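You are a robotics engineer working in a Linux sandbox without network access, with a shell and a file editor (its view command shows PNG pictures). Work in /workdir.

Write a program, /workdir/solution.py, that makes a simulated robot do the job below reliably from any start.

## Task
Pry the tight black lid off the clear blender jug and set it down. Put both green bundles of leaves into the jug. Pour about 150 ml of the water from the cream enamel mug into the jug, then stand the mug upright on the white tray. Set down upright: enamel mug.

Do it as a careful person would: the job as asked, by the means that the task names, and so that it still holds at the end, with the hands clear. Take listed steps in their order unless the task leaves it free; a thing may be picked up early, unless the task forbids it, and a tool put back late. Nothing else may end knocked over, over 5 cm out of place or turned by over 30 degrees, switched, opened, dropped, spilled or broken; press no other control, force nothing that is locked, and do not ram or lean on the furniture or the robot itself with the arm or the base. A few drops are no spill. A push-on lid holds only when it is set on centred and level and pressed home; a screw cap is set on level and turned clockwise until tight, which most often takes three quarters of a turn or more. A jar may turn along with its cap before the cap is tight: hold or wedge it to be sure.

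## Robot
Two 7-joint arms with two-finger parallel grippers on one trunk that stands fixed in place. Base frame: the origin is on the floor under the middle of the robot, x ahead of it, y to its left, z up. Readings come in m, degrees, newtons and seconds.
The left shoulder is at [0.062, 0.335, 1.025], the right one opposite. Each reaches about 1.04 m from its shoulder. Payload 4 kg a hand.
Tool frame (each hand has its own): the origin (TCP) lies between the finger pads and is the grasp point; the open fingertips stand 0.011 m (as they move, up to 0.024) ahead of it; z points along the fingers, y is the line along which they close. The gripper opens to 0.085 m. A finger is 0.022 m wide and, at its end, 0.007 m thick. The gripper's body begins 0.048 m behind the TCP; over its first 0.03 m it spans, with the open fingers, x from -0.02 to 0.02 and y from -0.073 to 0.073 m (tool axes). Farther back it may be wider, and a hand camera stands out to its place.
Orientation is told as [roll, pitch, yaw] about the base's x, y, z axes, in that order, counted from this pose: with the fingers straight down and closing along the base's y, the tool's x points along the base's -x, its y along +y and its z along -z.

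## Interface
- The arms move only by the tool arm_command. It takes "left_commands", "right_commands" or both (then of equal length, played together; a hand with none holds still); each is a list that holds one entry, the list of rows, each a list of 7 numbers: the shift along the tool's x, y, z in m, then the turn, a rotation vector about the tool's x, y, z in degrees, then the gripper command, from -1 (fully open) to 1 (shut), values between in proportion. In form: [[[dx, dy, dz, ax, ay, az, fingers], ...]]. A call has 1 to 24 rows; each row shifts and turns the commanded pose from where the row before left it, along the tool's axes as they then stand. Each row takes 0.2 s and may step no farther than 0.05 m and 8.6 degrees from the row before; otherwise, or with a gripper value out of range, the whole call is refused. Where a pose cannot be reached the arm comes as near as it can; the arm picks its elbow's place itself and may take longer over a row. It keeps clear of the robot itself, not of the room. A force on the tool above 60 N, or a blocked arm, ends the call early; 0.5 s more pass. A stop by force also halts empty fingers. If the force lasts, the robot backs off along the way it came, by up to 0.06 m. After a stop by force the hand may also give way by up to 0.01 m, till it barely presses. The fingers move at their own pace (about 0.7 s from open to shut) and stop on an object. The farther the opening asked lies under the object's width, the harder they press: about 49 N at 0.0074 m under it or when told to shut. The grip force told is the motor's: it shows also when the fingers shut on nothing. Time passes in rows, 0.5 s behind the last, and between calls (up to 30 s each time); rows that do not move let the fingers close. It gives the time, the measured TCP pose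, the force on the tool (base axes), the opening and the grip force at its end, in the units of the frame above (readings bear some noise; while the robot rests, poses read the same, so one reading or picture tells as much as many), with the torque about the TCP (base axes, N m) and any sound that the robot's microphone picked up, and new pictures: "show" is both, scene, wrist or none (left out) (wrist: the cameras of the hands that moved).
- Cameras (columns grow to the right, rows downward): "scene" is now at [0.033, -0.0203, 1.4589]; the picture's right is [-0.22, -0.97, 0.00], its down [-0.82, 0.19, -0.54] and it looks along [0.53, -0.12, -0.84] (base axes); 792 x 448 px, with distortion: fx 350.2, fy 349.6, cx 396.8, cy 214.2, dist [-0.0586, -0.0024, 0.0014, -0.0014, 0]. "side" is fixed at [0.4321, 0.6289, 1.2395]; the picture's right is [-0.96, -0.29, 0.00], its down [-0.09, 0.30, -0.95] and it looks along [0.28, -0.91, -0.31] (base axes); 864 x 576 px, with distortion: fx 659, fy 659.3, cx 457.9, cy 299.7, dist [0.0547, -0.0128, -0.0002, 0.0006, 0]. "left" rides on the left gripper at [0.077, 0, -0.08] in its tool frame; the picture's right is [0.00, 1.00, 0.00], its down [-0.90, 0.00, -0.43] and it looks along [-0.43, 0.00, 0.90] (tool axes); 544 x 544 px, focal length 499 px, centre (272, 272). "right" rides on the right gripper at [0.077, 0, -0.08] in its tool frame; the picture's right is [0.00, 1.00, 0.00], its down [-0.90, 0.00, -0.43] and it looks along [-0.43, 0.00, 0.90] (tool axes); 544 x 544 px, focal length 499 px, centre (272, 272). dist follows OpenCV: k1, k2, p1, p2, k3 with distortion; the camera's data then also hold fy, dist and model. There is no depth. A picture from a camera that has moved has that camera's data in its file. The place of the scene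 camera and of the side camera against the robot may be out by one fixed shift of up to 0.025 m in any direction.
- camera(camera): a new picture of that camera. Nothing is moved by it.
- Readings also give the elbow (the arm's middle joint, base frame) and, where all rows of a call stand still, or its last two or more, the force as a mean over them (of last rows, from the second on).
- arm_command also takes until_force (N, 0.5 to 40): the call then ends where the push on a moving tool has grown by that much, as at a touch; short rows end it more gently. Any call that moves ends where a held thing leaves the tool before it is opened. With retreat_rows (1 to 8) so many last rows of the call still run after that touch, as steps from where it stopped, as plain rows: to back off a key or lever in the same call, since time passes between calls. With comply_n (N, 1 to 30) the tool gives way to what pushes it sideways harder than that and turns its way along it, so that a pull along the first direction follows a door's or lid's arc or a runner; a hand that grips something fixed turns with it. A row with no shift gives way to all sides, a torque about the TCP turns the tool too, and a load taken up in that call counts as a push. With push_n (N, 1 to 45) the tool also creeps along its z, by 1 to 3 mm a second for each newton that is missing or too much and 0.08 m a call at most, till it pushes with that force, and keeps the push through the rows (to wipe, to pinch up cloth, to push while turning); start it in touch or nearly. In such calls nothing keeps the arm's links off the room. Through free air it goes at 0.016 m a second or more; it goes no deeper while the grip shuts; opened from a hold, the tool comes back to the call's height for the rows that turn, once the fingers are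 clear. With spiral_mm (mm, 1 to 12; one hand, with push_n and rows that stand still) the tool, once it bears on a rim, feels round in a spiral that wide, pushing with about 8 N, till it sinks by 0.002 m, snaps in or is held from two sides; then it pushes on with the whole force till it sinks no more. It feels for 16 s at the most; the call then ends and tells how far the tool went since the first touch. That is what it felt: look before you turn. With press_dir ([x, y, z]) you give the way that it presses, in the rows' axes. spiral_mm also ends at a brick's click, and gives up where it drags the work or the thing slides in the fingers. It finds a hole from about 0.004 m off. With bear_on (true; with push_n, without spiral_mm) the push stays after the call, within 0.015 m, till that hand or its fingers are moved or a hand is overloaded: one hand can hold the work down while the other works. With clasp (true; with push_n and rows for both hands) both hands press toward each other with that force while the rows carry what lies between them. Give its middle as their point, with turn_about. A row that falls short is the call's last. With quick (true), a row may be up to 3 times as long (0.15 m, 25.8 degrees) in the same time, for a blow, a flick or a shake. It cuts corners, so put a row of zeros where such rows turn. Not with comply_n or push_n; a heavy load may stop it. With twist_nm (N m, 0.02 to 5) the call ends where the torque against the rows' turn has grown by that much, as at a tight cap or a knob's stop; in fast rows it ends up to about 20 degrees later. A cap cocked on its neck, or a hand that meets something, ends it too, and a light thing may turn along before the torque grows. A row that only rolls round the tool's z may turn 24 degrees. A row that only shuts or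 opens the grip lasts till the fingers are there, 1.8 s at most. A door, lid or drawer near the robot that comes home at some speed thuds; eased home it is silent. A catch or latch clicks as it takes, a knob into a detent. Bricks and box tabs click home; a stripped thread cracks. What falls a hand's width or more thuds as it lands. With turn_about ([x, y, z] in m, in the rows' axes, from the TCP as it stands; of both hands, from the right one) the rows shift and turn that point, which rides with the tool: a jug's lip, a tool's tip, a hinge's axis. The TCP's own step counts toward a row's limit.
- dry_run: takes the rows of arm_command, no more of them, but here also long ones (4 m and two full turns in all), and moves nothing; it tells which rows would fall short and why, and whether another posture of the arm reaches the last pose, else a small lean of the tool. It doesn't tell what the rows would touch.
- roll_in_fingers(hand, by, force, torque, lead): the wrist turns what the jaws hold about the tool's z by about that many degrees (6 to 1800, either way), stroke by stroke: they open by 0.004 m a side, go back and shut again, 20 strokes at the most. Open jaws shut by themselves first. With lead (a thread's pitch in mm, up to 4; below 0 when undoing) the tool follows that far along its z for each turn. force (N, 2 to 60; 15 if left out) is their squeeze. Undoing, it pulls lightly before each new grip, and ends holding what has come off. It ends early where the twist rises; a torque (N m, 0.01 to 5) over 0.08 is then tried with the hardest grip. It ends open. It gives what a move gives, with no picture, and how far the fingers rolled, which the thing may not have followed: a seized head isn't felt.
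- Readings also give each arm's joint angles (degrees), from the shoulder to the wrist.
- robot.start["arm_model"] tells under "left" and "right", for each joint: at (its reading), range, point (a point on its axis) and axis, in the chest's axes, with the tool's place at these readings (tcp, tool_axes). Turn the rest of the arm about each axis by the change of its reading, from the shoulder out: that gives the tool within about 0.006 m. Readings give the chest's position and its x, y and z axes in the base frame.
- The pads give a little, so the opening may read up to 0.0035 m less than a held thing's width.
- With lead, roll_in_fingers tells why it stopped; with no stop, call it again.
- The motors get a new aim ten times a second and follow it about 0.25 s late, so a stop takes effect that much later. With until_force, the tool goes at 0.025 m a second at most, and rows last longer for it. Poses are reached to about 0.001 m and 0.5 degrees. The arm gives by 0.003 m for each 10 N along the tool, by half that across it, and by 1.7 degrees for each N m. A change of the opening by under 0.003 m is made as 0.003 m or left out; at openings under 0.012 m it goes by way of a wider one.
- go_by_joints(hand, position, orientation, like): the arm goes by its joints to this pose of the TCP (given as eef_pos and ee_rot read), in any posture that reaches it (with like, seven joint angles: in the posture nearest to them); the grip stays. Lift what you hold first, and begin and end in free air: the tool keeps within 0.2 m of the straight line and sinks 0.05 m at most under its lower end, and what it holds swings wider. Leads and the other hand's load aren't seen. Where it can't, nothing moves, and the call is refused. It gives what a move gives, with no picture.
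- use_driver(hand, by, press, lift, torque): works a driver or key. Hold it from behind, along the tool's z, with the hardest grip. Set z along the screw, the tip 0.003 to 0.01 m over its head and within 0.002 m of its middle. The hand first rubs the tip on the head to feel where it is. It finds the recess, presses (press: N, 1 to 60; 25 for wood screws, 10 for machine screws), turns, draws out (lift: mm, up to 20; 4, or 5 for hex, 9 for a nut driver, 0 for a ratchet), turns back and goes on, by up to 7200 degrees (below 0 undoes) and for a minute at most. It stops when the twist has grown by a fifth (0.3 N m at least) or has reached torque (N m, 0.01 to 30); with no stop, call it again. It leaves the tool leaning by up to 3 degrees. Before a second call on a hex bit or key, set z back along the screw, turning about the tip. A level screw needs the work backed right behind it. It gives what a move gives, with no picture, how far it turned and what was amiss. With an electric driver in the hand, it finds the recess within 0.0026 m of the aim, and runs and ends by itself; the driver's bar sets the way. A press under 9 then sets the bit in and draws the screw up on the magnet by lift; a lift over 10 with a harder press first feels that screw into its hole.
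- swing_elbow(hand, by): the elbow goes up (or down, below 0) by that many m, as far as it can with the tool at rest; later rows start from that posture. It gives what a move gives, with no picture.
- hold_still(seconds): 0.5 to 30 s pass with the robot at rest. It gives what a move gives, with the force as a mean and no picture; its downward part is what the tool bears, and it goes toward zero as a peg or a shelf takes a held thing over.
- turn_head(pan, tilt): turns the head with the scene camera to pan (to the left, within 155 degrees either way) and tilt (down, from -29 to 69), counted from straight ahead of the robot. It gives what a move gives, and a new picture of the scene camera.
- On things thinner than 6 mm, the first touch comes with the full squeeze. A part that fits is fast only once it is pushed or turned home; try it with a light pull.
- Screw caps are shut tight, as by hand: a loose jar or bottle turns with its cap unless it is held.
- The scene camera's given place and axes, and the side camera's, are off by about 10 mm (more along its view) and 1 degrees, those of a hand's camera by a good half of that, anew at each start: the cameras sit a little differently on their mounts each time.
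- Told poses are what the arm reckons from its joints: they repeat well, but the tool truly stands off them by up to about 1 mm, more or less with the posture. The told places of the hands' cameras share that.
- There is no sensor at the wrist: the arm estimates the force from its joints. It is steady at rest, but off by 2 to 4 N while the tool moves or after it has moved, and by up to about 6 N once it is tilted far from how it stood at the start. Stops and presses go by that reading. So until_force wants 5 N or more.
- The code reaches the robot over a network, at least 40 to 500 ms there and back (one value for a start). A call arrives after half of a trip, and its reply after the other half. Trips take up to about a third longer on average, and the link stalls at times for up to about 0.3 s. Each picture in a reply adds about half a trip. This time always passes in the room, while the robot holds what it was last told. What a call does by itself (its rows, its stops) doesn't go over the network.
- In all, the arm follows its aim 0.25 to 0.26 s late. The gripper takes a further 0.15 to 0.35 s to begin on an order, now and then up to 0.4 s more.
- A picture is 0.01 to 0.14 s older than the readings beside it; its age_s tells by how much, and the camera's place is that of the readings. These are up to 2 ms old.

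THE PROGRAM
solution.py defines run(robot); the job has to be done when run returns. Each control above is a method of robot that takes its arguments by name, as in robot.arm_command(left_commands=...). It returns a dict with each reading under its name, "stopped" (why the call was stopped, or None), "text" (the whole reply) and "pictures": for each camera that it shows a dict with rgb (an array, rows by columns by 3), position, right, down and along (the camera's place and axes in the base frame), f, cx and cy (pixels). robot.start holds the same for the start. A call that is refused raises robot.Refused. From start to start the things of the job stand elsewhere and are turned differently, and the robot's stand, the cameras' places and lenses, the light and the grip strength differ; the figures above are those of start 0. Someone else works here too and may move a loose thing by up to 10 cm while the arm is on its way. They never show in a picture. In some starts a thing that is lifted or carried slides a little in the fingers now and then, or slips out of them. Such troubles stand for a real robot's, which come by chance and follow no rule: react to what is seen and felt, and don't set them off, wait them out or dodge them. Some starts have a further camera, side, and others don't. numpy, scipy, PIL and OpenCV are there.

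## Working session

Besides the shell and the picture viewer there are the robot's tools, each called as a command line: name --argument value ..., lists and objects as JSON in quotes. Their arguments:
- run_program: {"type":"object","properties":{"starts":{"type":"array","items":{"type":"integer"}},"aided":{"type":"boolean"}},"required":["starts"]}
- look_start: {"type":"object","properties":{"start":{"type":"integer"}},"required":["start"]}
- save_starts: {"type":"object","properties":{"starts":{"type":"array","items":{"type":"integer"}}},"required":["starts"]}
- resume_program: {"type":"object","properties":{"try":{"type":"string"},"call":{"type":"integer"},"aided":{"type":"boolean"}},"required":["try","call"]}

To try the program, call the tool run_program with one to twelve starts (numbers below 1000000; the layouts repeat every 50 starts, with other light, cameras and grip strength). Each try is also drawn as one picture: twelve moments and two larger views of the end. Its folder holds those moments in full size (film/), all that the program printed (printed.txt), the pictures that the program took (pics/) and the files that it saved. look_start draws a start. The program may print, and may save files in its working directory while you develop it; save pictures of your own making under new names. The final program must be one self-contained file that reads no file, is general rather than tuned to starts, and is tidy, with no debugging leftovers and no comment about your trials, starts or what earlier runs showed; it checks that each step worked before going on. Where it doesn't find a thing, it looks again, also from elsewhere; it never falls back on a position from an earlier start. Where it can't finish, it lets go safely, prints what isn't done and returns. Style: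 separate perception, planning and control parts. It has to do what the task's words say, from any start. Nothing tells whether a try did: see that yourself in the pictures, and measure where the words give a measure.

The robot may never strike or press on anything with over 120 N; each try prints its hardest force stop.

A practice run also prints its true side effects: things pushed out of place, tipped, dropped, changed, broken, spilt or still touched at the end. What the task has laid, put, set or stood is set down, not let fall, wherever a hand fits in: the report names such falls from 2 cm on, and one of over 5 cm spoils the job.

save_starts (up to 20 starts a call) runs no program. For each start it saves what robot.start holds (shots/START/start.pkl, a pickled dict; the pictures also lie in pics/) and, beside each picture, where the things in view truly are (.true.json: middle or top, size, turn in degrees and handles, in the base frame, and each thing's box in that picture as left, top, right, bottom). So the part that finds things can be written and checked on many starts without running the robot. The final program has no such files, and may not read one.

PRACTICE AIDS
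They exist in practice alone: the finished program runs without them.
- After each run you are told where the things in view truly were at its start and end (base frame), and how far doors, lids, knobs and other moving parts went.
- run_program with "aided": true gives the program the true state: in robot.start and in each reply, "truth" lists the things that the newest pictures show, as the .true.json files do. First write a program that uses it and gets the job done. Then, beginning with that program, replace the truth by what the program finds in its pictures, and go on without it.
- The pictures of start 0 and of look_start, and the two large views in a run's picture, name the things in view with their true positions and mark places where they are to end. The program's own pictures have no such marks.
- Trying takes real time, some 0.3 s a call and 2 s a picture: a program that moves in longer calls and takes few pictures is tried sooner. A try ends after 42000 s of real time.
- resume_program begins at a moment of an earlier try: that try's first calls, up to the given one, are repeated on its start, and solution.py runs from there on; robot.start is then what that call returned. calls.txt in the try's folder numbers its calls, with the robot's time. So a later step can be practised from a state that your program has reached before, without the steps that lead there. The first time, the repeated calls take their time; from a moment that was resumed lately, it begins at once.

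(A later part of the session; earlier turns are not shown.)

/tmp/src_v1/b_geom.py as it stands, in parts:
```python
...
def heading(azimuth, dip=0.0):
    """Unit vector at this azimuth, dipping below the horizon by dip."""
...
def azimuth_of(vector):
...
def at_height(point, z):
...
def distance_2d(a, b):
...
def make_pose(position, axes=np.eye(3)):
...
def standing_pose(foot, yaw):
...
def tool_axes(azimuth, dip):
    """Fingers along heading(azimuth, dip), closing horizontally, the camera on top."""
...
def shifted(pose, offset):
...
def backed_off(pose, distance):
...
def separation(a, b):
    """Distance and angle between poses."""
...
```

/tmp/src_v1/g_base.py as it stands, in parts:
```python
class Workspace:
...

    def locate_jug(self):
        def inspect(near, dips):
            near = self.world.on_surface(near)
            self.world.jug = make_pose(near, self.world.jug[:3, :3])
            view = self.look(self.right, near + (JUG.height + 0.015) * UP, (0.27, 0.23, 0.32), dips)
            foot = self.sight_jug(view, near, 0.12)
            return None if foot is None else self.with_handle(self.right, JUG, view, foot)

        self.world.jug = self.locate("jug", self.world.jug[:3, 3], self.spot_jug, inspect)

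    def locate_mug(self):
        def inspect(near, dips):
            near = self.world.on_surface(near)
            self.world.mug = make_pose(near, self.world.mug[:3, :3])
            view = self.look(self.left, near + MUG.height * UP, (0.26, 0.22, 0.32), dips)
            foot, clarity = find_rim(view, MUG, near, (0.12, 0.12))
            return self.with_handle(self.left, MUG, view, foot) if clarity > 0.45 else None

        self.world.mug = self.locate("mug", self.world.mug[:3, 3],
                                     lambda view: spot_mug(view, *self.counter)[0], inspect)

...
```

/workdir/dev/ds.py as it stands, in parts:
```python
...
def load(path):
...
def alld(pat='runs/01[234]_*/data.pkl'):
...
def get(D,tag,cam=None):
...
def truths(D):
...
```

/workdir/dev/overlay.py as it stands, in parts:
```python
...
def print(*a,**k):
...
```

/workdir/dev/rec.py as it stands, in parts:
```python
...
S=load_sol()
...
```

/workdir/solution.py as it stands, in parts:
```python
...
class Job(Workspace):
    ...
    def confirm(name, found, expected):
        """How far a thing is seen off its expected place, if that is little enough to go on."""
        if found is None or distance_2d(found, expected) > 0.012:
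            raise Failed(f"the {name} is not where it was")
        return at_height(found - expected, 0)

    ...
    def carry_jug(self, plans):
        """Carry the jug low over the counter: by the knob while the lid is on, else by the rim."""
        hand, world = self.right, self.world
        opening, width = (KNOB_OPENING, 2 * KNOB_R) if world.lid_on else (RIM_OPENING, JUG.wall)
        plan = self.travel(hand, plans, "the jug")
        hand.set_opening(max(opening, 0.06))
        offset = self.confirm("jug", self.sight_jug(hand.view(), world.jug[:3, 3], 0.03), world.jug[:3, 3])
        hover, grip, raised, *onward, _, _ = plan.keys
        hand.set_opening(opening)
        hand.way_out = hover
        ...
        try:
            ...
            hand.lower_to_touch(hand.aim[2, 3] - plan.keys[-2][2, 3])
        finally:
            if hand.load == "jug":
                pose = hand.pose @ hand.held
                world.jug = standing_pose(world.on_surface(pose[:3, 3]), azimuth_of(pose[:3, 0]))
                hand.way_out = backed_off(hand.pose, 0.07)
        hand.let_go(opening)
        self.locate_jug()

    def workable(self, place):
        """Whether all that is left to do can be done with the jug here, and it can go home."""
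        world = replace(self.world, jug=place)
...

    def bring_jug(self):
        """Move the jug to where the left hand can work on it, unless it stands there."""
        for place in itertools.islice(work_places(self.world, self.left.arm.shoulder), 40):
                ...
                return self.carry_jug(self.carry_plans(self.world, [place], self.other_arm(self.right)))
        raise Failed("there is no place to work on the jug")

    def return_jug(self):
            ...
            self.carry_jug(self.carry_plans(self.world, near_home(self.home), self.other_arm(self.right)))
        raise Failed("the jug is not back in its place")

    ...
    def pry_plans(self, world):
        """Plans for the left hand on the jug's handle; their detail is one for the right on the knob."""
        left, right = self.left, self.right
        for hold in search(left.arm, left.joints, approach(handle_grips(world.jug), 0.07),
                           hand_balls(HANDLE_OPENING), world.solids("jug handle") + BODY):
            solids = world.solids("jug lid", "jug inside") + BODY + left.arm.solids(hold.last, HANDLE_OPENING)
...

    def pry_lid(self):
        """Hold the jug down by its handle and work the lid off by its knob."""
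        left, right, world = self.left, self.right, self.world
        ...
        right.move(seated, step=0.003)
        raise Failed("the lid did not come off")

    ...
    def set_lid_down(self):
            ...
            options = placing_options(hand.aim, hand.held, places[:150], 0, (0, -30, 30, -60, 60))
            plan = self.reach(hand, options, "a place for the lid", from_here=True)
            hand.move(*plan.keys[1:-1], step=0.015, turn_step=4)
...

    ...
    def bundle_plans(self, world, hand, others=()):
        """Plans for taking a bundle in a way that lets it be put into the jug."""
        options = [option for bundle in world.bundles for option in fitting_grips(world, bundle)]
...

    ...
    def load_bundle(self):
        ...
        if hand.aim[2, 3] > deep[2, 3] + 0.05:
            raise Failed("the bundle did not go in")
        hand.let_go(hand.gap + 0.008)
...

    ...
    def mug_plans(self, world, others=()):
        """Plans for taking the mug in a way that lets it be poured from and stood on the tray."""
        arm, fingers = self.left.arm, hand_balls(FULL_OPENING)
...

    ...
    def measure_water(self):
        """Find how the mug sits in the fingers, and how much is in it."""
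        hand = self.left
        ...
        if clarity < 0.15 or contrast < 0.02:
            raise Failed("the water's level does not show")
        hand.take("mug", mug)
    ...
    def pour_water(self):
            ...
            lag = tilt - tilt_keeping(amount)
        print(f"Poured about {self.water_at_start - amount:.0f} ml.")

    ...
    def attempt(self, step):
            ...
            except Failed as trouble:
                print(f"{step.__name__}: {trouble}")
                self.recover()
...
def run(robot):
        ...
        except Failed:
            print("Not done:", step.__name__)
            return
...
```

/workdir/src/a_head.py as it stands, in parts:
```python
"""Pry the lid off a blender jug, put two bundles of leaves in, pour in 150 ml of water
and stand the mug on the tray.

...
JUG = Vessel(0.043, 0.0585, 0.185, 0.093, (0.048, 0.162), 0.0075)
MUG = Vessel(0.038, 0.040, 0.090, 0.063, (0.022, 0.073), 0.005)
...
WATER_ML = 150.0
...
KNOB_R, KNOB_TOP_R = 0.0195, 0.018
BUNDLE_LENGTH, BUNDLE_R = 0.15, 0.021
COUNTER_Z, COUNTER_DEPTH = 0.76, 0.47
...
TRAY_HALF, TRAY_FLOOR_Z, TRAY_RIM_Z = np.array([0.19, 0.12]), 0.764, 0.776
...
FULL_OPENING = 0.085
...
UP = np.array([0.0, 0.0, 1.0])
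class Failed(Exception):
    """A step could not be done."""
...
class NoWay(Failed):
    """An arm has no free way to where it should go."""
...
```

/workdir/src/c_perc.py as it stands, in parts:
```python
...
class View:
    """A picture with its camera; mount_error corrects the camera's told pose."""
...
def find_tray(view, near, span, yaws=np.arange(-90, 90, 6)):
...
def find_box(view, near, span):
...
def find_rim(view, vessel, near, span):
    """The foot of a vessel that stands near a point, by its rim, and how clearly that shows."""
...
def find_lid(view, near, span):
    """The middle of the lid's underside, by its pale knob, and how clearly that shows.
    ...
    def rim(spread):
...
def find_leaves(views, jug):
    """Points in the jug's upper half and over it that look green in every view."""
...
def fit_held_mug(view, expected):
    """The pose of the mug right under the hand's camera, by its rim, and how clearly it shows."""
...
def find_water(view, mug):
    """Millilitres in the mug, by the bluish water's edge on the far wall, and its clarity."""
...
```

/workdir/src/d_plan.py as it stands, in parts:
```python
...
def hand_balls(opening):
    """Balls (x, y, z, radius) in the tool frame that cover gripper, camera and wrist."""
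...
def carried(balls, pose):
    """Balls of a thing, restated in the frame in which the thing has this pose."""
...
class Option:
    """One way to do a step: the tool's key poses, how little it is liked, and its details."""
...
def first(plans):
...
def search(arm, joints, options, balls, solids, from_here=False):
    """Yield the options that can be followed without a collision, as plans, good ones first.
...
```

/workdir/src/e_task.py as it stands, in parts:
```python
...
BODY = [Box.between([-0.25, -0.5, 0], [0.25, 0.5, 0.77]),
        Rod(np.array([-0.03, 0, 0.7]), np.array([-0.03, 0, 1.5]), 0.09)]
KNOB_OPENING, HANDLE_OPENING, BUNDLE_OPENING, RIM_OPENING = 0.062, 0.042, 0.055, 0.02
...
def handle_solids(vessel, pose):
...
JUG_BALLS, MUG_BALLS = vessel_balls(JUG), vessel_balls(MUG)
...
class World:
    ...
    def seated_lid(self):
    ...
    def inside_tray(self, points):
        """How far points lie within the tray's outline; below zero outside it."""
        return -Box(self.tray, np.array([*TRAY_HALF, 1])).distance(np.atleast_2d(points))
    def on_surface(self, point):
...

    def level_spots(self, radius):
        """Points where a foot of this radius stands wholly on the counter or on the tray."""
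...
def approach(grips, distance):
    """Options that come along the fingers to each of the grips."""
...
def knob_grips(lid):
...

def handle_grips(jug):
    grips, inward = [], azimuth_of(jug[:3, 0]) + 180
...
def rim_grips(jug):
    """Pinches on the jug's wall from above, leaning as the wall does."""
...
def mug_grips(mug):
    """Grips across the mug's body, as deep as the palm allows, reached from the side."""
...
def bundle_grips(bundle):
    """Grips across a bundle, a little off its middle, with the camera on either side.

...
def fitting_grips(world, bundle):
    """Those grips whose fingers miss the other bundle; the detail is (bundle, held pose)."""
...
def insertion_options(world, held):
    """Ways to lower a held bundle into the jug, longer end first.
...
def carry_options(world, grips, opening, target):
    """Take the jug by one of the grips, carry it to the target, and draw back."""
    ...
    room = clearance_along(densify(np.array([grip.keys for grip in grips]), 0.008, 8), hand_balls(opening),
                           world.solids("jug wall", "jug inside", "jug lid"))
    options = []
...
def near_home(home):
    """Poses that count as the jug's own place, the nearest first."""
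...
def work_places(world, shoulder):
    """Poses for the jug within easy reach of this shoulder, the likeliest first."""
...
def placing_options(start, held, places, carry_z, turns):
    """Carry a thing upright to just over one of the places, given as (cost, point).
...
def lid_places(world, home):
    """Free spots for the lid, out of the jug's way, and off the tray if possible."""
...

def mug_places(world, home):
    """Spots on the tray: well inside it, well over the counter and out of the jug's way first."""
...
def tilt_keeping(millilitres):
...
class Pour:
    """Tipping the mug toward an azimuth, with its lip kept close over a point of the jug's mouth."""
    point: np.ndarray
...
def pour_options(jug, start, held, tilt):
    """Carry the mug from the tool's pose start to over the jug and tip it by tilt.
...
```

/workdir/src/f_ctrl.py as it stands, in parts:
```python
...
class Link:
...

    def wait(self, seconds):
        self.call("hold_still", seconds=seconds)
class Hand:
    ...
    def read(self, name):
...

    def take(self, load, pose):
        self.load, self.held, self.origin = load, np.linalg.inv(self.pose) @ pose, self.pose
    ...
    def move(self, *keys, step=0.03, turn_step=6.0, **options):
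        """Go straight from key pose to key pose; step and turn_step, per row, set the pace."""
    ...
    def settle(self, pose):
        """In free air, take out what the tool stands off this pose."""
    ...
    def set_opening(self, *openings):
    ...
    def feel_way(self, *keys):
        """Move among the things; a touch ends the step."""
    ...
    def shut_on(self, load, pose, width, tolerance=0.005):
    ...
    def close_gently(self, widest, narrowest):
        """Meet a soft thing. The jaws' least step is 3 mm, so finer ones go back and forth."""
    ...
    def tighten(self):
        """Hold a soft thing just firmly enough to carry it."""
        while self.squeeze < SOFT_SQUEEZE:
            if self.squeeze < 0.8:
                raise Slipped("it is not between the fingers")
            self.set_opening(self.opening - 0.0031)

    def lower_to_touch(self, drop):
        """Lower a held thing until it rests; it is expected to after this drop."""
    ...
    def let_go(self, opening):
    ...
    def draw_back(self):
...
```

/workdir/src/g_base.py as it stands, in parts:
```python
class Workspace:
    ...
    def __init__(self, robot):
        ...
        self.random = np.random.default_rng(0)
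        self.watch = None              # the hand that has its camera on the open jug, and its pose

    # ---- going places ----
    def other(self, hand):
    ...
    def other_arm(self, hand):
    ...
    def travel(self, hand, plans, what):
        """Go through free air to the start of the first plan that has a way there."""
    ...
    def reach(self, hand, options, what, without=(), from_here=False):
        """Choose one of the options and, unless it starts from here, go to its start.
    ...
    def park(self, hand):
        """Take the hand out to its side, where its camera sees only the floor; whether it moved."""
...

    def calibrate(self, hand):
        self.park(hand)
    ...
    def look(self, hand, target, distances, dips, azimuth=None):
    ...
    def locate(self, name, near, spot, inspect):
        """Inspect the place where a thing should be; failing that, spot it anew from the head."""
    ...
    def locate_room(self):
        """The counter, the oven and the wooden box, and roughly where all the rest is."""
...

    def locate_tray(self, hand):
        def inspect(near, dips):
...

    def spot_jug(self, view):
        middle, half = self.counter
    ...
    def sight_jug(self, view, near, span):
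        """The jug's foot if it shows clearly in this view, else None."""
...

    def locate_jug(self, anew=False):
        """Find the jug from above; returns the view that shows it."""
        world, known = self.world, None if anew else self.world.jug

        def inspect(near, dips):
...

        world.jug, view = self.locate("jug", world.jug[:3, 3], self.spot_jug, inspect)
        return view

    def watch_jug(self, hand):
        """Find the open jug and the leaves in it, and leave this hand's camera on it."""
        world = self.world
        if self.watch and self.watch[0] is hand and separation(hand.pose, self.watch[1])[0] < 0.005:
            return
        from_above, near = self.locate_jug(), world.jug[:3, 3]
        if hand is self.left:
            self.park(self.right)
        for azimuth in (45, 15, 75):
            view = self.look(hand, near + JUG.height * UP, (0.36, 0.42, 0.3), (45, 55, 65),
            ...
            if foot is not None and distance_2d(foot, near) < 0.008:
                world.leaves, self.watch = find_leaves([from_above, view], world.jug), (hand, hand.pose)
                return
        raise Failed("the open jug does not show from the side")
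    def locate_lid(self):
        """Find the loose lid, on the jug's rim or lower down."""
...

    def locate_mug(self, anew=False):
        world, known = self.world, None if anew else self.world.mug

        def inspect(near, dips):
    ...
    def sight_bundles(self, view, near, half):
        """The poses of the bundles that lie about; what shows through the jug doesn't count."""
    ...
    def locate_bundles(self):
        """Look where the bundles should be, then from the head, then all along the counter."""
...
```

```bash
cd /workdir && python3 - <<'EOF'
def sub(path,old,new,count=1):
    s=open(path).read();assert old in s,(path,old[:60]);open(path,'w').write(s.replace(old,new,count))
def between(path,a,b,new):
    s=open(path).read();i=s.index(a);j=s.index(b,i) if b else len(s);open(path,'w').write(s[:i]+new+s[j:])
G='src/g_base.py'
sub(G,'''        self.watch = None              # the hand that has its camera on the open jug, and its pose
''','''        self.watch = None              # a hand with its camera on the jug, its pose and what it saw
''')
sub(G,'''    def locate_jug(self, anew=False):
        """Find the jug from above; returns the view that shows it."""
        world, known = self.world, None if anew else self.world.jug
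''','''    def locate_jug(self):
        """Find the jug from above; returns the view that shows it."""
        world, known = self.world, self.world.jug if self.world.surveyed else None
''')
sub(G,'''self.spot_jug, inspect)
        return view
''','''self.spot_jug, inspect)
        world.surveyed = True
        return view

    @property
    def watcher(self):
        """The hand that still has its camera on the open jug, if any."""
        if self.watch and separation(self.watch[0].pose, self.watch[1])[0] < 0.005:
            return self.watch[0]
        return None
''')
sub(G,'''        if self.watch and self.watch[0] is hand and separation(hand.pose, self.watch[1])[0] < 0.005:
            return
''','''        if self.watcher is hand:
            return
        self.stand_aside(self.left)
''')
sub(G,'''            self.park(self.right)
        for azimuth in (45''','''            self.stand_aside(self.right)
        for azimuth in (45''')
sub(G,'''                world.leaves, self.watch = find_leaves([from_above, view], world.jug), (hand, hand.pose)
''','''                world.leaves = find_leaves([from_above, view], world.jug)
                self.watch = hand, hand.pose, foot
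''')
sub(G,'''    def locate_mug(self, anew=False):
        world, known = self.world, None if anew else self.world.mug
''','''    def locate_mug(self):
        world, known = self.world, self.world.mug if self.world.surveyed else None
''')
between(G,'    def locate_tray','    def spot_jug','''    def sight_tray(self, view, near):
        place, clarity = find_tray(view, near, (0.12, 0.12))
        return standing_pose(at_height(place, TRAY_FLOOR_Z), place[2]) if clarity > 0.3 else None

    def locate_tray(self):
        def inspect(near, dips):
            view = self.look(self.left, at_height(near, COUNTER_Z), (0.52, 0.58, 0.46), np.array(dips) - 10)
            return self.sight_tray(view, near)

        self.world.tray = self.locate("tray", self.world.tray[:3, 3],
                                      lambda view: find_tray(view, *self.counter)[0], inspect)

''')
sub(G,'''    def calibrate(self, hand):''','''    def stand_aside(self, hand):
        """Take a free hand that is near the jug back to in front of its shoulder."""
        side = 1 if hand is self.left else -1
        if not hand.load and distance_2d(hand.pose[:3, 3], self.world.jug[:3, 3]) < 0.35:
            self.reach(hand, [Option([make_pose([0.42, y * side, 1.12], tool_axes(azimuth * side, 50))], -y)
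                              for y in (0.25, 0.4) for azimuth in (-45, -15, 15)], "a place to wait")

    def calibrate(self, hand):''')
EOF
cat > src/h_job.py <<'EOF'


# ======================================================================================
# The job
# ======================================================================================

class Job(Workspace):
    """The steps of the job. Each starts from what is seen and held, so it can be tried again."""

    def __init__(self, robot):
        super().__init__(robot)
        self.moved_from = None         # where the jug stood, once the robot has moved it
        self.loaded = 0                # bundles in the jug
        self.water_at_start = None

    @property
    def home(self):
        return self.world.jug if self.moved_from is None else self.moved_from

    def survey(self):
        for hand in (self.right, self.left):
            self.calibrate(hand)
        self.locate_room()
        self.locate_mug()
        self.locate_tray()
        self.locate_bundles()

    @staticmethod
    def confirm(name, found, expected, tolerance=0.012):
        """How far a thing is seen off its expected place, if that is little enough to go on."""
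        if found is None or distance_2d(found, expected) > tolerance:
            raise Failed(f"the {name} is not where it was")
        return at_height(found - expected, 0)

    def confirm_jug(self, hand):
        near = self.world.jug[:3, 3]
        return self.confirm("jug", self.sight_jug(hand.view(), near, 0.03), near)

    def confirm_watched_jug(self):
        if self.watcher:
            foot = self.watch[2]
            self.confirm("jug", self.sight_jug(self.watcher.view(), foot, 0.03), foot, 0.007)

    # ---- moving the jug ----

    def carry_plans(self, world, targets, others=()):
        grips, opening = ((knob_grips(world.seated_lid), KNOB_OPENING) if world.lid_on
                          else (rim_grips(world.jug), RIM_OPENING))
        solids = world.solids("jug") + BODY + list(others)
        for target in targets:
            yield from search(self.right.arm, self.right.joints, carry_options(world, grips, opening, target),
                              hand_balls(opening), solids)

    def carry_jug(self, targets):
        """Carry the jug low over the counter: by the knob while the lid is on, else by the rim."""
        hand, world = self.right, self.world
        opening, width = (KNOB_OPENING, 2 * KNOB_R) if world.lid_on else (RIM_OPENING, JUG.wall)
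        self.park(self.left)
        hand.set_opening(KNOB_OPENING)
        plan = self.travel(hand, self.carry_plans(world, targets, self.other_arm(hand)), "the jug")
        hover, grip, raised, *onward, rest, _ = plan.keys
        offset = self.confirm_jug(hand)
        world.jug, hand.way_out = shifted(world.jug, offset), hover
        hand.set_opening(opening)
        hand.move(shifted(hover, offset))
        hand.feel_way(shifted(grip, offset))
        hand.shut_on("jug", world.jug, width)
        self.moved_from = self.home
        self.link.sounds.clear()
        try:
            for key in (shifted(raised, offset), *onward):
                hand.move(key, step=0.008, turn_step=4)
                if world.lid_on and self.link.heard("pop"):
                    break
            else:
                hand.lower_to_touch(hand.aim[2, 3] - rest[2, 3])
        finally:
            world.jug, hand.way_out = world.settled(hand.pose @ hand.held), backed_off(hand.pose, 0.07)
        if world.lid_on and self.link.heard("pop"):
            return self.lift_lid()
        hand.let_go(opening)
        self.locate_jug()

    def workable(self, place):
        """Whether all that is left to do can be done with the jug here, and it can go home."""
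        world = replace(self.world, jug=place)
        opened = replace(world, lid_on=False)
        return bool((not world.lid_on or first(self.pry_plans(world)))
                    and (self.is_home(place) or first(self.carry_plans(opened, near_home(self.home))))
                    and (self.loaded == 2 or self.bundle_hand(opened))
                    and first(self.mug_plans(opened)))

    def bring_jug(self):
        """Move the jug to where the left hand can work on it, unless it stands there."""
        if self.workable(self.world.jug):
            return
        for place in itertools.islice(work_places(self.world, self.left.arm.shoulder), 40):
            if first(self.carry_plans(self.world, [place])) and self.workable(place):
                return self.carry_jug([place])
        raise NoWay("there is no place to work on the jug")

    def is_home(self, pose):
        distance, angle = separation(pose, self.home)
        return distance < 0.025 and angle < 22

    def return_jug(self):
        if self.moved_from is None:
            return
        self.stand_aside(self.left)
        self.locate_jug()
        if not self.is_home(self.world.jug):
            self.carry_jug(near_home(self.home))
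        if not self.is_home(self.world.jug):
            raise Failed("the jug is not back in its place")

    # ---- the lid ----

    def pry_plans(self, world):
        """Plans for the left hand on the jug's handle; their detail is some for the right on the knob."""
        left, right = self.left, self.right
        holds = search(left.arm, left.joints, approach(handle_grips(world.jug), 0.07),
                       hand_balls(HANDLE_OPENING), world.solids("jug handle") + BODY)
        for hold in itertools.islice(holds, 12):
            solids = world.solids("jug lid", "jug inside") + BODY + left.arm.solids(hold.last, HANDLE_OPENING)
            pulls = search(right.arm, right.joints, lid_lifts(world.seated_lid), hand_balls(KNOB_OPENING), solids)
            pulls = list(itertools.islice(pulls, 6))
            if pulls:
                yield replace(hold, detail=pulls)

    def pry_lid(self):
        """Hold the jug down by its handle and work the lid off by its knob."""
        left, right, world = self.left, self.right, self.world
        if world.lid_on:
            self.stand_aside(left)
            self.locate_jug()
            self.bring_jug()
        if not world.lid_on:
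            return
        self.stand_aside(right)
        left.set_opening(HANDLE_OPENING)
        right.set_opening(KNOB_OPENING)
        hold = self.travel(left, self.pry_plans(world), "the jug's handle")
        pull = self.travel(right, iter(hold.detail), "the lid")
        left.way_out, right.way_out = hold.keys[0], pull.keys[0]
        left.feel_way(shifted(hold.keys[1], self.confirm_jug(right)))
        left.shut_on("handle", world.jug, 2 * JUG.bar_r)
        offset = self.confirm_jug(right)
        world.jug = shifted(world.jug, offset)
        right.move(shifted(pull.keys[0], offset))
        right.feel_way(shifted(pull.keys[1], offset))
        right.shut_on("jug", world.jug, 2 * KNOB_R)
        if not right.pull_up(48):
            raise Failed("the lid did not come off")
        self.lift_lid()

    def lift_lid(self):
        """Raise the lid that has come loose, and let go of the jug."""
        left, right, world = self.left, self.right, self.world
        world.lid_on, right.way_out = False, None
        right.load, right.held = "lid", shifted(right.held, JUG.height * right.held[:3, 2])
        rise = world.seated_lid[2, 3] + 0.03 - (right.aim @ right.held)[2, 3]
        right.move(shifted(right.aim, max(rise, 0.005) * UP), step=0.006)
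        if left.load:
            left.let_go(HANDLE_OPENING)
            left.draw_back()

    def take_loose_lid(self):
        hand, world = self.right, self.world
        hand.set_opening(KNOB_OPENING)
        hover, grip, raised = self.reach(hand, lid_lifts(world.lid), "the lid", ("lid",)).keys
        place, clarity = find_lid(hand.view(), world.lid[:3, 3], (0.03, 0.03))
        offset = self.confirm("lid", place if clarity > 0.33 else None, world.lid[:3, 3])
        hand.way_out = hover
        hand.move(shifted(hover, offset))
        hand.feel_way(shifted(grip, offset))
        hand.shut_on("lid", shifted(world.lid, offset), 2 * KNOB_R)
        hand.way_out, world.lid = None, None
        hand.move(shifted(raised, offset), step=0.006)

    def set_lid_down(self):
        hand, world = self.right, self.world
        if hand.load != "lid":
            self.stand_aside(self.left)
            with suppress(Missing):
                self.locate_lid()
                if not lies_well(world, self.home):
                    self.take_loose_lid()
        if hand.load == "lid":
            options = placing_options(hand.aim, hand.held, lid_places(world, self.home)[:150], 0,
                                      (0, -30, 30, -60, 60))
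            plan = self.reach(hand, options, "a place for the lid", from_here=True)
            hand.move(*plan.keys[1:-1], step=0.015, turn_step=4)
            hand.lower_to_touch(0.012)
            world.lid, hand.way_out = make_pose(plan.detail), plan.keys[-1]
            hand.let_go(KNOB_OPENING)
            hand.draw_back()
            self.confirm("lid", find_lid(hand.view(), plan.detail, (0.03, 0.03))[0], plan.detail)
        self.watch_jug(hand)

    # ---- the bundles ----

    def bundle_plans(self, world, hand, others=()):
        """Plans for taking a bundle in a way that lets it be put into the jug."""
        options = [option for bundle in world.bundles for option in fitting_grips(world, bundle)]
        insertable = {}
        for plan in search(hand.arm, hand.joints, options, hand_balls(BUNDLE_OPENING),
                           world.solids("bundles") + BODY + list(others)):
            held = plan.detail[1]
            slant = tuple(held[:3, 0].round(1))
            if slant not in insertable:
                insertable[slant] = first(self.insertion_plans(world, hand, held, others))
            if insertable[slant]:
                yield plan

    @staticmethod
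    def insertion_plans(world, hand, held, others):
        return search(hand.arm, hand.joints, insertion_options(world, held), hand_balls(BUNDLE_OPENING),
                      world.solids("jug inside") + BODY + list(others))

    def bundle_hand(self, world):
        """The hand that can put a bundle into the jug, if either can."""
        return first(hand for hand in (self.left, self.right) if first(self.bundle_plans(world, hand)))

    def take_bundle(self, hand):
        world = self.world
        hand.set_opening(BUNDLE_OPENING)
        plan = self.travel(hand, self.bundle_plans(world, hand, self.other_arm(hand)), "a bundle")
        (bundle, held), (hover, grip) = plan.detail, plan.keys
        middle = bundle[:3, 3]
        seen = [pose[:3, 3] for pose in self.sight_bundles(hand.view(), middle, (0.15, 0.15))]
        self.confirm("bundle", min(seen, key=lambda point: distance_2d(point, middle), default=None), middle)
        hand.way_out = hover
        hand.feel_way(grip)
        hand.close_gently(0.0495, 0.033)
        hand.tighten()
        hand.take("bundle", hand.pose @ held)
        hand.way_out, world.bundles = None, [pose for pose in world.bundles if pose is not bundle]
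        hand.move(shifted(grip, 0.03 * UP), step=0.006)
        hand.tighten()
        hand.move(shifted(hover, 0.04 * UP), step=0.012)

    def insert_bundle(self, hand):
        plans = self.insertion_plans(self.world, hand, hand.held, self.other_arm(hand))
        above, deep = self.travel(hand, plans, "the jug's mouth").keys
        hand.tighten()
        self.confirm_watched_jug()
        hand.way_out = above
        hand.move(deep, step=0.005, until_force=6)
        if above[2, 3] - hand.aim[2, 3] < 0.06:
            raise Failed("the bundle did not go in")
        hand.let_go(BUNDLE_OPENING)
        self.link.wait(0.5)
        hand.draw_back()

    def bundle_lies_about(self):
        with suppress(Missing):
            self.locate_bundles()
            return True
        return False

    def load_bundle(self):
        world = self.world
        if not self.watcher:
            self.watch_jug(self.right)
        self.locate_bundles()
        self.bring_jug()
        hand = self.bundle_hand(world) or self.left
        self.watch_jug(self.other(hand))
        before = len(world.leaves)
        self.take_bundle(hand)
        self.insert_bundle(hand)
        self.watch = None
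        self.watch_jug(self.right)
        if len(world.leaves) < 1.2 * before + 50 and (not self.loaded or self.bundle_lies_about()):
            raise Failed("the bundle is not in the jug")
        self.loaded += 1

    # ---- the water ----

    def mug_plans(self, world, others=()):
        """Plans for taking the mug in a way that lets it be poured from and stood on the tray."""
        arm, fingers = self.left.arm, hand_balls(FULL_OPENING)
        solids = world.solids("mug", "bundles") + BODY + list(others)
        for plan in itertools.islice(search(arm, self.left.joints, mug_grips(world.mug), fingers,
                                            solids + handle_solids(MUG, world.mug)), 12):
            held, start = np.linalg.inv(plan.keys[1]) @ world.mug, shifted(plan.keys[1], 0.02 * UP)
            balls = np.vstack([fingers, carried(MUG_BALLS, held)])
            pour = first(search(arm, plan.last, pour_options(world.jug, start, held, 80), balls, solids, True))
            if pour and first(search(arm, pour.first, self.mug_placings(world, start, held), balls, solids, True)):
                yield plan

    def mug_placings(self, world, start, held):
        return placing_options(start, held, mug_places(world, self.home)[::2], 0.85, (0, 30, -30, 60, -60, 90))

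    def take_mug(self):
        hand, world = self.left, self.world
        hand.set_opening(FULL_OPENING)
        hover, grip = self.travel(hand, self.mug_plans(world, self.other_arm(hand)), "the mug").keys
        hand.way_out = hover
        hand.settle(hover)
        foot, clarity = find_rim(hand.view(), MUG, world.mug[:3, 3], (0.03, 0.03))
        offset = self.confirm("mug", foot if clarity > 0.3 else None, world.mug[:3, 3])
        hand.move(shifted(hover, offset))
        hand.feel_way(shifted(grip, offset))
        hand.shut_on("mug", shifted(world.mug, offset), 0.079, 0.004)
        hand.way_out, world.mug = None, None
        hand.move(shifted(hand.aim, 0.02 * UP), step=0.005)

    def measure_water(self):
        """Find how the mug sits in the fingers, and how much is in it."""
        hand = self.left
        self.link.wait(1.5)
        view = hand.view()
        mug, clarity = fit_held_mug(view, hand.pose @ hand.held)
        amount, contrast = find_water(view, mug)
        if clarity < 0.25 or contrast < 0.02:
            raise Failed("the water's level does not show")
        hand.held = np.linalg.inv(hand.pose) @ mug
        return amount

    def tip_mug(self, pour, amount, tilt):
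        """Tip the mug briskly until the water is near its lip, then slowly; wait; and right it."""
        hand, brim = self.left, max(tilt_keeping(amount) - 8, 4)
        try:
            hand.move(*map(pour.tool_pose, [*np.arange(0, brim, 4), *np.arange(brim, tilt, 0.6), tilt]))
            self.link.wait(2.5)
        finally:
            tilt = np.degrees(np.arccos(np.clip((hand.pose @ hand.held)[2, 2], -1, 1)))
            hand.move(*map(pour.tool_pose, np.linspace(tilt, 0, 16)))

    def pour_water(self):
        """Pour in rounds, reading the level in the mug after each."""
        hand, world = self.left, self.world
        self.watch_jug(self.right)
        self.locate_mug()
        self.bring_jug()
        self.watch_jug(self.right)
        self.take_mug()
        amount = self.measure_water()
        self.water_at_start = amount if self.water_at_start is None else self.water_at_start
        to_keep, lag = max(self.water_at_start - WATER_ML, 0), 3.0
        options = pour_options(world.jug, hand.aim, hand.held, tilt_keeping(to_keep) + lag + 2)
        plan = self.reach(hand, options, "pour", from_here=True)
        hand.move(*plan.keys[1:3], step=0.015, turn_step=3)
        amount = min(amount, self.measure_water() + 20)
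        for reserve in (20, 0, 0, 0):
            if amount < to_keep + 8:
                break
            self.confirm_watched_jug()
            tilt = tilt_keeping(to_keep + reserve) + lag
            self.tip_mug(replace(plan.detail, held=hand.held), amount, tilt)
            amount = self.measure_water()
            lag = np.clip(tilt - tilt_keeping(amount), -5, 10)
        print(f"Poured about {self.water_at_start - amount:.0f} ml.")

    def tray_has_moved(self):
        """Look at the tray with the free hand, and take over its place if that is a new one."""
        middle = self.world.tray[:3, 3]
        with suppress(NoWay):
            tray = self.sight_tray(self.look(self.right, middle, (0.55, 0.62, 0.48), (45, 55, 38), 45), middle)
            if tray is not None and distance_2d(tray[:3, 3], middle) > 0.015:
                self.world.tray = tray
                return True
        return False

    def mug_is_on_tray(self):
        self.locate_mug()
        return self.world.inside_tray(self.world.mug[:3, 3]) > MUG.foot_r

    def stand_mug(self):
        hand, world = self.left, self.world
        if hand.load != "mug":
            self.locate_tray()
            if self.mug_is_on_tray():
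                return
            self.take_mug()
        for _ in range(2):
            plan = self.reach(hand, self.mug_placings(world, hand.aim, hand.held), "the tray", from_here=True)
            hand.move(*plan.keys[1:3], step=0.015, turn_step=3)
            if not self.tray_has_moved():
                break
        hand.move(plan.keys[3], step=0.012)
        hand.lower_to_touch(0.012)
        world.mug, hand.way_out = world.settled(hand.pose @ hand.held), backed_off(hand.pose, 0.07)
        hand.let_go(FULL_OPENING)
        if not self.mug_is_on_tray():
            raise Failed("the mug is not on the tray")

    # ---- when something goes wrong ----

    def put_back(self, hand):
        """Set what the hand holds down where it was taken from."""
        over = shifted(hand.origin, 0.05 * UP)
        hand.draw_back()
        if hand.load == "jug":
            hand.lower_to_touch(0)
        elif hand.load == "bundle":
            self.reach(hand, [Option([over])], "where it took the bundle")
            hand.lower_to_touch(0.05)
        else:
            level = max(over[2, 3], hand.aim[2, 3])
            hand.move(*(make_pose(at_height(pose[:3, 3], level), pose[:3, :3]) for pose in (hand.aim, over)),
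                      over, step=0.015, turn_step=3)
            hand.lower_to_touch(0.05)

    def empty_hand(self, hand):
        """Leave the hand empty and clear of things, and note where its load has got to."""
        world = self.world
        if hand.load in ("bundle", "mug", "lid") and hand.squeeze > 0.8:
            with suppress(Slipped):
                self.put_back(hand)
        if hand.load in ("bundle", "mug", "lid"):
            pose = world.settled(hand.pose @ hand.held)
            if hand.load == "bundle":
                world.bundles = [shifted(pose, BUNDLE_R * UP), *world.bundles]
            else:
                setattr(world, hand.load, pose)
            if hand.way_out is None and hand.pose[2, 3] < 1.02:
                hand.way_out = backed_off(hand.pose, 0.07)
        if hand.load or hand.squeeze > 0.8:
            hand.let_go(hand.gap + (0.012 if hand.load == "bundle" else 0.022))
        hand.draw_back()

    def recover(self):
        self.watch = None
        self.link.wait(0.5)
        for hand in (self.right, self.left):
            for _ in range(2):
                with suppress(Failed):
                    self.empty_hand(hand)
                    break

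    def attempt(self, step, tries=4):
        for _ in range(tries):
            try:
                step()
                return True
            except (Failed, ValueError, IndexError) as trouble:
                print(f"{step.__name__}: {trouble}")
                self.recover()
        return False

    def clear_hands(self):
        for hand in (self.left, self.right):
            self.park(hand)


def run(robot):
    job = Job(robot)
    steps = [("find the things", job.survey),
             ("pry the lid off", job.pry_lid),
             ("set the lid down", job.set_lid_down),
             ("put the first bundle in", job.load_bundle),
             ("put the second bundle in", job.load_bundle),
             ("pour the water", job.pour_water),
             ("stand the mug on the tray", job.stand_mug)]
    undone = [name for name, _ in itertools.dropwhile(lambda step: job.attempt(step[1]), steps)]
    undone += [name for name, step in (("put the jug back in its place", job.return_jug),
                                       ("take the hands clear", job.clear_hands)) if not job.attempt(step)]
    print("Not done: " + "; ".join(undone) if undone else "All done.")
EOF
python3 - <<'EOF'
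def sub(path,old,new,count=1):
    s=open(path).read();assert old in s,(path,old[:60]);open(path,'w').write(s.replace(old,new,count))
T='/workdir/src/e_task.py';F='/workdir/src/f_ctrl.py';H='/workdir/src/h_job.py'
sub(T,'''    def level_spots(''','''    def settled(self, pose):
        """A pose as it would be if the thing stood on the surface under it."""
        return standing_pose(self.on_surface(pose[:3, 3]), azimuth_of(pose[:3, 0]))

    def level_spots(''')
sub(T,'''def handle_grips(jug):''','''def lid_lifts(lid):
    """Take the lid by its knob and raise it."""
    return [replace(grip, keys=[*grip.keys, shifted(grip.keys[1], 0.05 * UP)])
            for grip in approach(knob_grips(lid), 0.07)]


def handle_grips(jug):''')
sub(T,'''def mug_places(world, home):''','''def lies_well(world, home):
    """Whether the lid lies on one of the free spots."""
    return any(np.linalg.norm(spot - world.lid[:3, 3]) < 0.012 for _, spot in lid_places(world, home))


def mug_places(world, home):''')
sub(F,'''    def wait(self, seconds):''','''    def heard(self, sound):
        return any(sound in heard for heard in self.sounds)

    def wait(self, seconds):''')
sub(F,'''    def lower_to_touch(self, drop):''','''    def pull_up(self, limit):
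        """Pull on what is held until it gives, or ease off at this force; whether it gave."""
        self.link.sounds.clear()
        seated, resting = self.aim, self.read("ft_force")[2]
        for rise in np.arange(0.003, 0.05, 0.003):
            self.move(shifted(seated, rise * UP), step=0.0015)
            pull = resting - self.read("ft_force")[2]
            if self.link.heard("pop") or (rise > 0.02 and pull < 6):
                return True
            if pull > limit:
                break
        self.move(seated, step=0.003)
        return False

    def lower_to_touch(self, drop):''')
# the jug is lowered where the carry breaks off
sub(H,'''        if hand.load == "jug":
            hand.lower_to_touch(0)
        elif hand.load == "bundle":
            self.reach(hand, [Option([over])], "where it took the bundle")
            hand.lower_to_touch(0.05)
        else:''','''        if hand.load == "bundle":
            self.reach(hand, [Option([over])], "where it took the bundle")
        else:''')
sub(H,'''                      over, step=0.015, turn_step=3)
            hand.lower_to_touch(0.05)''','''                      over, step=0.015, turn_step=3)
        hand.lower_to_touch(0.05)''')
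sub(H,'''                    break
            else:
                hand.lower_to_touch(hand.aim[2, 3] - rest[2, 3])
        finally:
            world.jug, hand.way_out = world.settled(hand.pose @ hand.held), backed_off(hand.pose, 0.07)
        if world.lid_on and self.link.heard("pop"):
            return self.lift_lid()
''','''                    break
        finally:
            world.jug = world.settled(hand.pose @ hand.held)
            popped = world.lid_on and self.link.heard("pop")
            if not popped and hand.gap > width - 0.003:
                hand.lower_to_touch((hand.aim @ hand.held)[2, 3] - world.jug[2, 3])
            hand.way_out = backed_off(hand.pose, 0.07)
        if popped:
            return self.lift_lid()
''')
sub(H,'hover, grip, raised, *onward, rest, _ = plan.keys','hover, grip, raised, *onward, _, _ = plan.keys')
EOF
./build.sh
```

```text
2196 solution.py
```

```bash
cd /workdir && python3 - <<'EOF'
def sub(path,old,new,count=1):
    s=open(path).read();assert old in s,(path,old[:60]);open(path,'w').write(s.replace(old,new,count))
F='/workdir/src/f_ctrl.py';H='/workdir/src/h_job.py'
sub(F,'''    def take(self, load, pose):''','''    @property
    def grips_something(self):
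        return self.squeeze > 0.8 and self.gap > 0.002

    def take(self, load, pose):''')
sub(F,'''            if self.squeeze < 0.8:
''','''            if not self.grips_something:
''')
sub(H,'if not popped and hand.gap > width - 0.003:','if not popped and hand.grips_something:')
sub(H,'''"lid") and hand.squeeze > 0.8:''','''"lid") and hand.grips_something:''')
sub(H,'if hand.load or hand.squeeze > 0.8:','if hand.load or hand.grips_something:')
sub(H,'amount = min(amount, self.measure_water() + 20)','amount = self.measure_water()')
EOF
grep -h -E "find_counter_front|find_oven_side|find_box" runs/016_*/log.txt | sed -E 's/ +/ /g' | cut -c1-120 | awk 'NR%6>3||NR%6==0'; python3 - <<'EOF'
import json,glob
for s in range(30):
    T={}
    for f in glob.glob(f'/workdir/shots/{s}/pics/*.true.json'):
        d=json.load(open(f));d=d if isinstance(d,list) else d['things']
        for t in d: T[t['name']]=t
    print(s,[(k[:12],T[k].get('centre',T[k].get('top'))[:2]) for k in ('pandan tea box','wooden tray','oven door') if k in T],[k for k in('blender jug','enamel cup','draining tray','pandan bundle') if k not in T])
EOF
```

```text
[22 t=41] find_counter_front [view22] -> 0.534
[22 t=41] find_oven_side [view22, 0.534] -> -0.584
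[24 t=45] find_box [view24, [ 0.7585 0.3005 -0.3 ], [0.06, 0.06]] -> [[ 0.7605 0.3015 -0.4 ], 0.5336]
[21 t=38] find_counter_front [view21] -> 0.526
[21 t=38] find_oven_side [view21, 0.526] -> -0.578
[23 t=42] find_box [view23, [ 0.781 0.2955 -0.4 ], [0.06, 0.06]] -> [[ 0.756 0.2835 -0.2 ], 0.3998]
[22 t=41] find_counter_front [view22] -> 0.582
[22 t=41] find_oven_side [view22, 0.582] -> -0.544
[24 t=46] find_box [view24, [ 0.8015 0.312 -0.8 ], [0.06, 0.06]] -> [[ 0.8085 0.306 -0.6 ], 0.3847]
[21 t=40] find_counter_front [view21] -> 0.528
[21 t=40] find_oven_side [view21, 0.528] -> -0.578
[23 t=44] find_box [view23, [0.75 0.458 0. ], [0.06, 0.06]] -> [[ 0.753 0.475 -1.1 ], 0.2953]
[22 t=41] find_counter_front [view22] -> 0.528
[22 t=41] find_oven_side [view22, 0.528] -> -0.47
[24 t=44] find_box [view24, [ 0.744 0.543 -0.9 ], [0.06, 0.06]] -> [[ 0.7625 0.569 -0.2 ], 0.5027]
0 [('pandan tea b', [0.655, -0.615])] []
1 [('pandan tea b', [0.655, -0.515])] []
2 [] []
3 [('pandan tea b', [0.655, -0.565])] []
4 [('pandan tea b', [0.655, -0.615]), ('oven door', [0.608, -0.796])] []
5 [('pandan tea b', [0.655, -0.565])] []
6 [('pandan tea b', [0.705, -0.615])] []
7 [('pandan tea b', [0.655, -0.565])] []
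8 [] []
9 [('pandan tea b', [0.655, -0.515])] []
10 [('pandan tea b', [0.655, -0.565])] []
11 [] []
12 [('pandan tea b', [0.655, -0.565]), ('oven door', [0.608, -0.746])] []
13 [('pandan tea b', [0.655, -0.515])] []
14 [('pandan tea b', [0.705, -0.565]), ('oven door', [0.658, -0.746])] []
15 [('pandan tea b', [0.655, -0.565]), ('oven door', [0.608, -0.746])] []
16 [('pandan tea b', [0.655, -0.615])] []
17 [('pandan tea b', [0.655, -0.565])] []
18 [('pandan tea b', [0.655, -0.615])] []
19 [('pandan tea b', [0.655, -0.565]), ('oven door', [0.608, -0.746])] []
20 [('pandan tea b', [0.655, -0.615])] []
21 [('pandan tea b', [0.655, -0.565])] []
22 [] []
23 [] []
24 [('pandan tea b', [0.655, -0.515])] []
25 [('pandan tea b', [0.655, -0.565])] []
26 [] []
27 [('pandan tea b', [0.655, -0.615])] []
28 [] []
29 [('pandan tea b', [0.655, -0.615])] []
```

```bash
cd /workdir && cat > dev/layouts.py <<'EOF'
import json,glob,pickle,sys,numpy as np
sys.path.insert(0,'/workdir/dev')
from rec import S
import ds
D=ds.alld();byl={int(k)%50:v for k,v in D.items()}
L={}
for s in range(30):
    T={};B=[]
    for f in glob.glob(f'/workdir/shots/{s}/pics/*.true.json'):
        d=json.load(open(f));d=d if isinstance(d,list) else d['things']
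        for t in d:
            if 'bundle' in t['name']:
                if not any(b['centre']==t['centre'] for b in B): B.append(t)
            elif t['name'] not in T or 'top' in t: T[t['name']]=t
    tea=T['pandan tea box']['centre'] if 'pandan tea box' in T else ds.truths(byl[s])['tea'] if s in byl else None
    j,m,t=T['blender jug'],T['enamel cup'],T['draining tray']
    J=np.array(j['centre'][:2])-0.0235*S.heading(j['yaw'])[:2];M=np.array(m['centre'][:2])-0.014*S.heading(m['yaw'])[:2]
    C=t.get('top',t.get('centre'))[:2]
    front=tea[0]-0.13 if tea is not None else (0.525 if min(J[0],M[0])<0.62 else 0.575);side=tea[1]+0.04 if tea is not None else min(-0.525,J[1]-0.08)
    st=pickle.load(open(f'/workdir/shots/{s}/start.pkl','rb'));box=None
    if s in byl:
        best=0
        for d in byl[s]['data']:
            if d['cam']=='scene' or d['cam']=='left':
                p,c=S.find_box(S.View(d['pic']),(front+.23,0.45),(0.04,0.25))
                if c>best: best,box=c,p[:2]
    elif 'side' in st['pictures']:
        p,c=S.find_box(S.View(st['pictures']['side']),(front+.23,0.45),(0.02,0.25));box=p[:2] if c>0.12 else None
    how=box is not None
    if box is None: box=np.array([front+.23,max(M[1]+0.16,C[1]+0.33)])
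    L[s]=dict(front=front,side=side,jug=(*J,j['yaw']),mug=(*M,m['yaw']),tray=(*C,t['yaw']+90),box=tuple(box),bundles=[(*b['centre'][:2],b['yaw']-3) for b in B],start={k:v for k,v in st.items() if k!='pictures'})
    print(s,round(front,3),round(side,3),*[np.round(L[s][k],2).tolist() for k in('jug','mug','tray','box')],how,np.round(L[s]['bundles'],2).tolist())
pickle.dump(L,open('/workdir/dev/layouts.pkl','wb'))
EOF
python3 dev/layouts.py | sed -E 's/\.0([],])/\1/g; s/, / /g; s/0\./\./g'
```

```text
0 .525 -.575 [.6 -.44 -33] [.61 .07 178] [.81 -.11 -86] [.76 .3] True [[.8 .02 -179] [.81 -.04 -171]]
1 .525 -.475 [.66 -.21 26] [.57 .33 -5] [.8 .12 82] [.78 .61] True [[.78 -.02 -11] [.79 .04 -3]]
2 .575 -.575 [.86 -.49 91] [.67 .15 0] [.77 -.12 -73] [.81 .31] True [[.73 .01 -166] [.75 -.05 -158]]
3 .525 -.525 [.76 -.35 172] [.6 .15 8] [.74 -.06 -5] [.75 .24] True [[.6 -.05 -98] [.66 -.06 -90]]
4 .525 -.575 [.71 -.37 63] [.79 .26 -84] [.7 .01 190] [.75 .46] True [[.83 .04 97] [.77 .03 105]]
5 .525 -.525 [.68 -.24 48] [.82 .29 -12] [.69 .05 8] [.76 .45] False [[.55 .03 -86] [.61 .03 -78]]
6 .575 -.575 [.67 -.48 84] [.72 .1 -108] [.75 -.18 1] [.82 .29] True [[.61 -.18 -92] [.67 -.18 -84]]
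7 .525 -.525 [.6 -.4 -115] [.57 .26 85] [.7 .01 205] [.76 .45] True [[.83 .07 112] [.77 .05 120]]
8 .575 -.525 [.73 -.44 -172] [.72 .17 -59] [.77 -.11 191] [.81 .37] True [[.9 -.09 98] [.84 -.1 106]]
9 .525 -.475 [.62 -.26 61] [.58 .4 94] [.69 .1 -82] [.76 .56] False [[.67 .23 -175] [.68 .17 -167]]
10 .525 -.525 [.62 -.2 30] [.56 .32 0] [.73 .12 4] [.78 .39] True [[.59 .11 -90] [.65 .11 -82]]
11 .525 -.525 [.8 -.28 120] [.6 .29 8] [.7 .04 90] [.76 .45] False [[.7 -.1 -3] [.7 -.04 5]]
12 .525 -.525 [.74 -.44 141] [.56 .32 0] [.69 .02 267] [.76 .48] False [[.69 .15 174] [.69 .09 -178]]
13 .525 -.475 [.65 -.39 13] [.6 .17 18] [.66 -.09 91] [.74 .34] True [[.66 -.22 -3] [.66 -.16 5]]
14 .575 -.525 [.8 -.33 -99] [.66 .35 -83] [.76 .02 142] [.81 .45] True [[.87 -.07 48] [.82 -.03 56]]
15 .525 -.525 [.7 -.28 -109] [.65 .23 73] [.75 -.02 4] [.76 .39] False [[.62 -.03 -89] [.68 -.02 -81]]
16 .525 -.575 [.69 -.51 8] [.62 .12 0] [.65 -.16 258] [.77 .3] True [[.68 -.02 165] [.66 -.08 173]]
17 .525 -.525 [.62 -.36 105] [.75 .23 -133] [.72 -.01 174] [.76 .43] True [[.86 -.03 81] [.8 -.02 89]]
18 .525 -.575 [.76 -.41 -135] [.62 .2 0] [.76 -.14 -8] [.76 .36] False [[.62 -.13 -101] [.68 -.14 -93]]
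19 .525 -.525 [.62 -.45 142] [.71 .09 -16] [.7 -.13 -8] [.76 .31] True [[.56 -.11 -102] [.62 -.12 -94]]
20 .525 -.575 [.68 -.36 -39] [.58 .28 0] [.78 .03 -20] [.76 .44] False [[.65 .08 -113] [.7 .06 -105]]
21 .525 -.525 [.6 -.44 -1] [.81 .19 -1] [.68 -.11 173] [.76 .27] True [[.81 -.13 80] [.75 -.12 87]]
22 .525 -.575 [.6 -.4 -3] [.88 .2 21] [.72 -.1 239] [.76 .43] True [[.79 .02 146] [.76 -.04 154]]
23 .575 -.525 [.81 -.23 -8] [.63 .32 0] [.81 .13 2] [.76 .49] True [[.68 .12 -91] [.74 .12 -83]]
24 .525 -.475 [.62 -.27 -175] [.57 .24 87] [.77 -.02 192] [.78 .37] True [[.91 .01 99] [.85 -0 107]]
25 .525 -.525 [.64 -.35 27] [.71 .22 -114] [.78 -.03 -8] [.76 .38] False [[.65 -.01 -102] [.71 -.02 -94]]
26 .525 -.525 [.74 -.36 -138] [.61 .28 0] [.79 .02 96] [.77 .47] True [[.8 -.12 3] [.8 -.06 11]]
27 .525 -.575 [.79 -.41 -151] [.62 .18 0] [.7 -.16 -15] [.75 .33] True [[.57 -.12 -108] [.63 -.14 -100]]
28 .525 -.525 [.61 -.37 -49] [.56 .32 0] [.72 .02 181] [.76 .48] False [[.86 .03 88] [.8 .03 95]]
29 .525 -.575 [.58 -.48 82] [.62 .24 0] [.78 -.12 -11] [.78 .38] True [[.65 -.09 -104] [.7 -.1 -96]]
```

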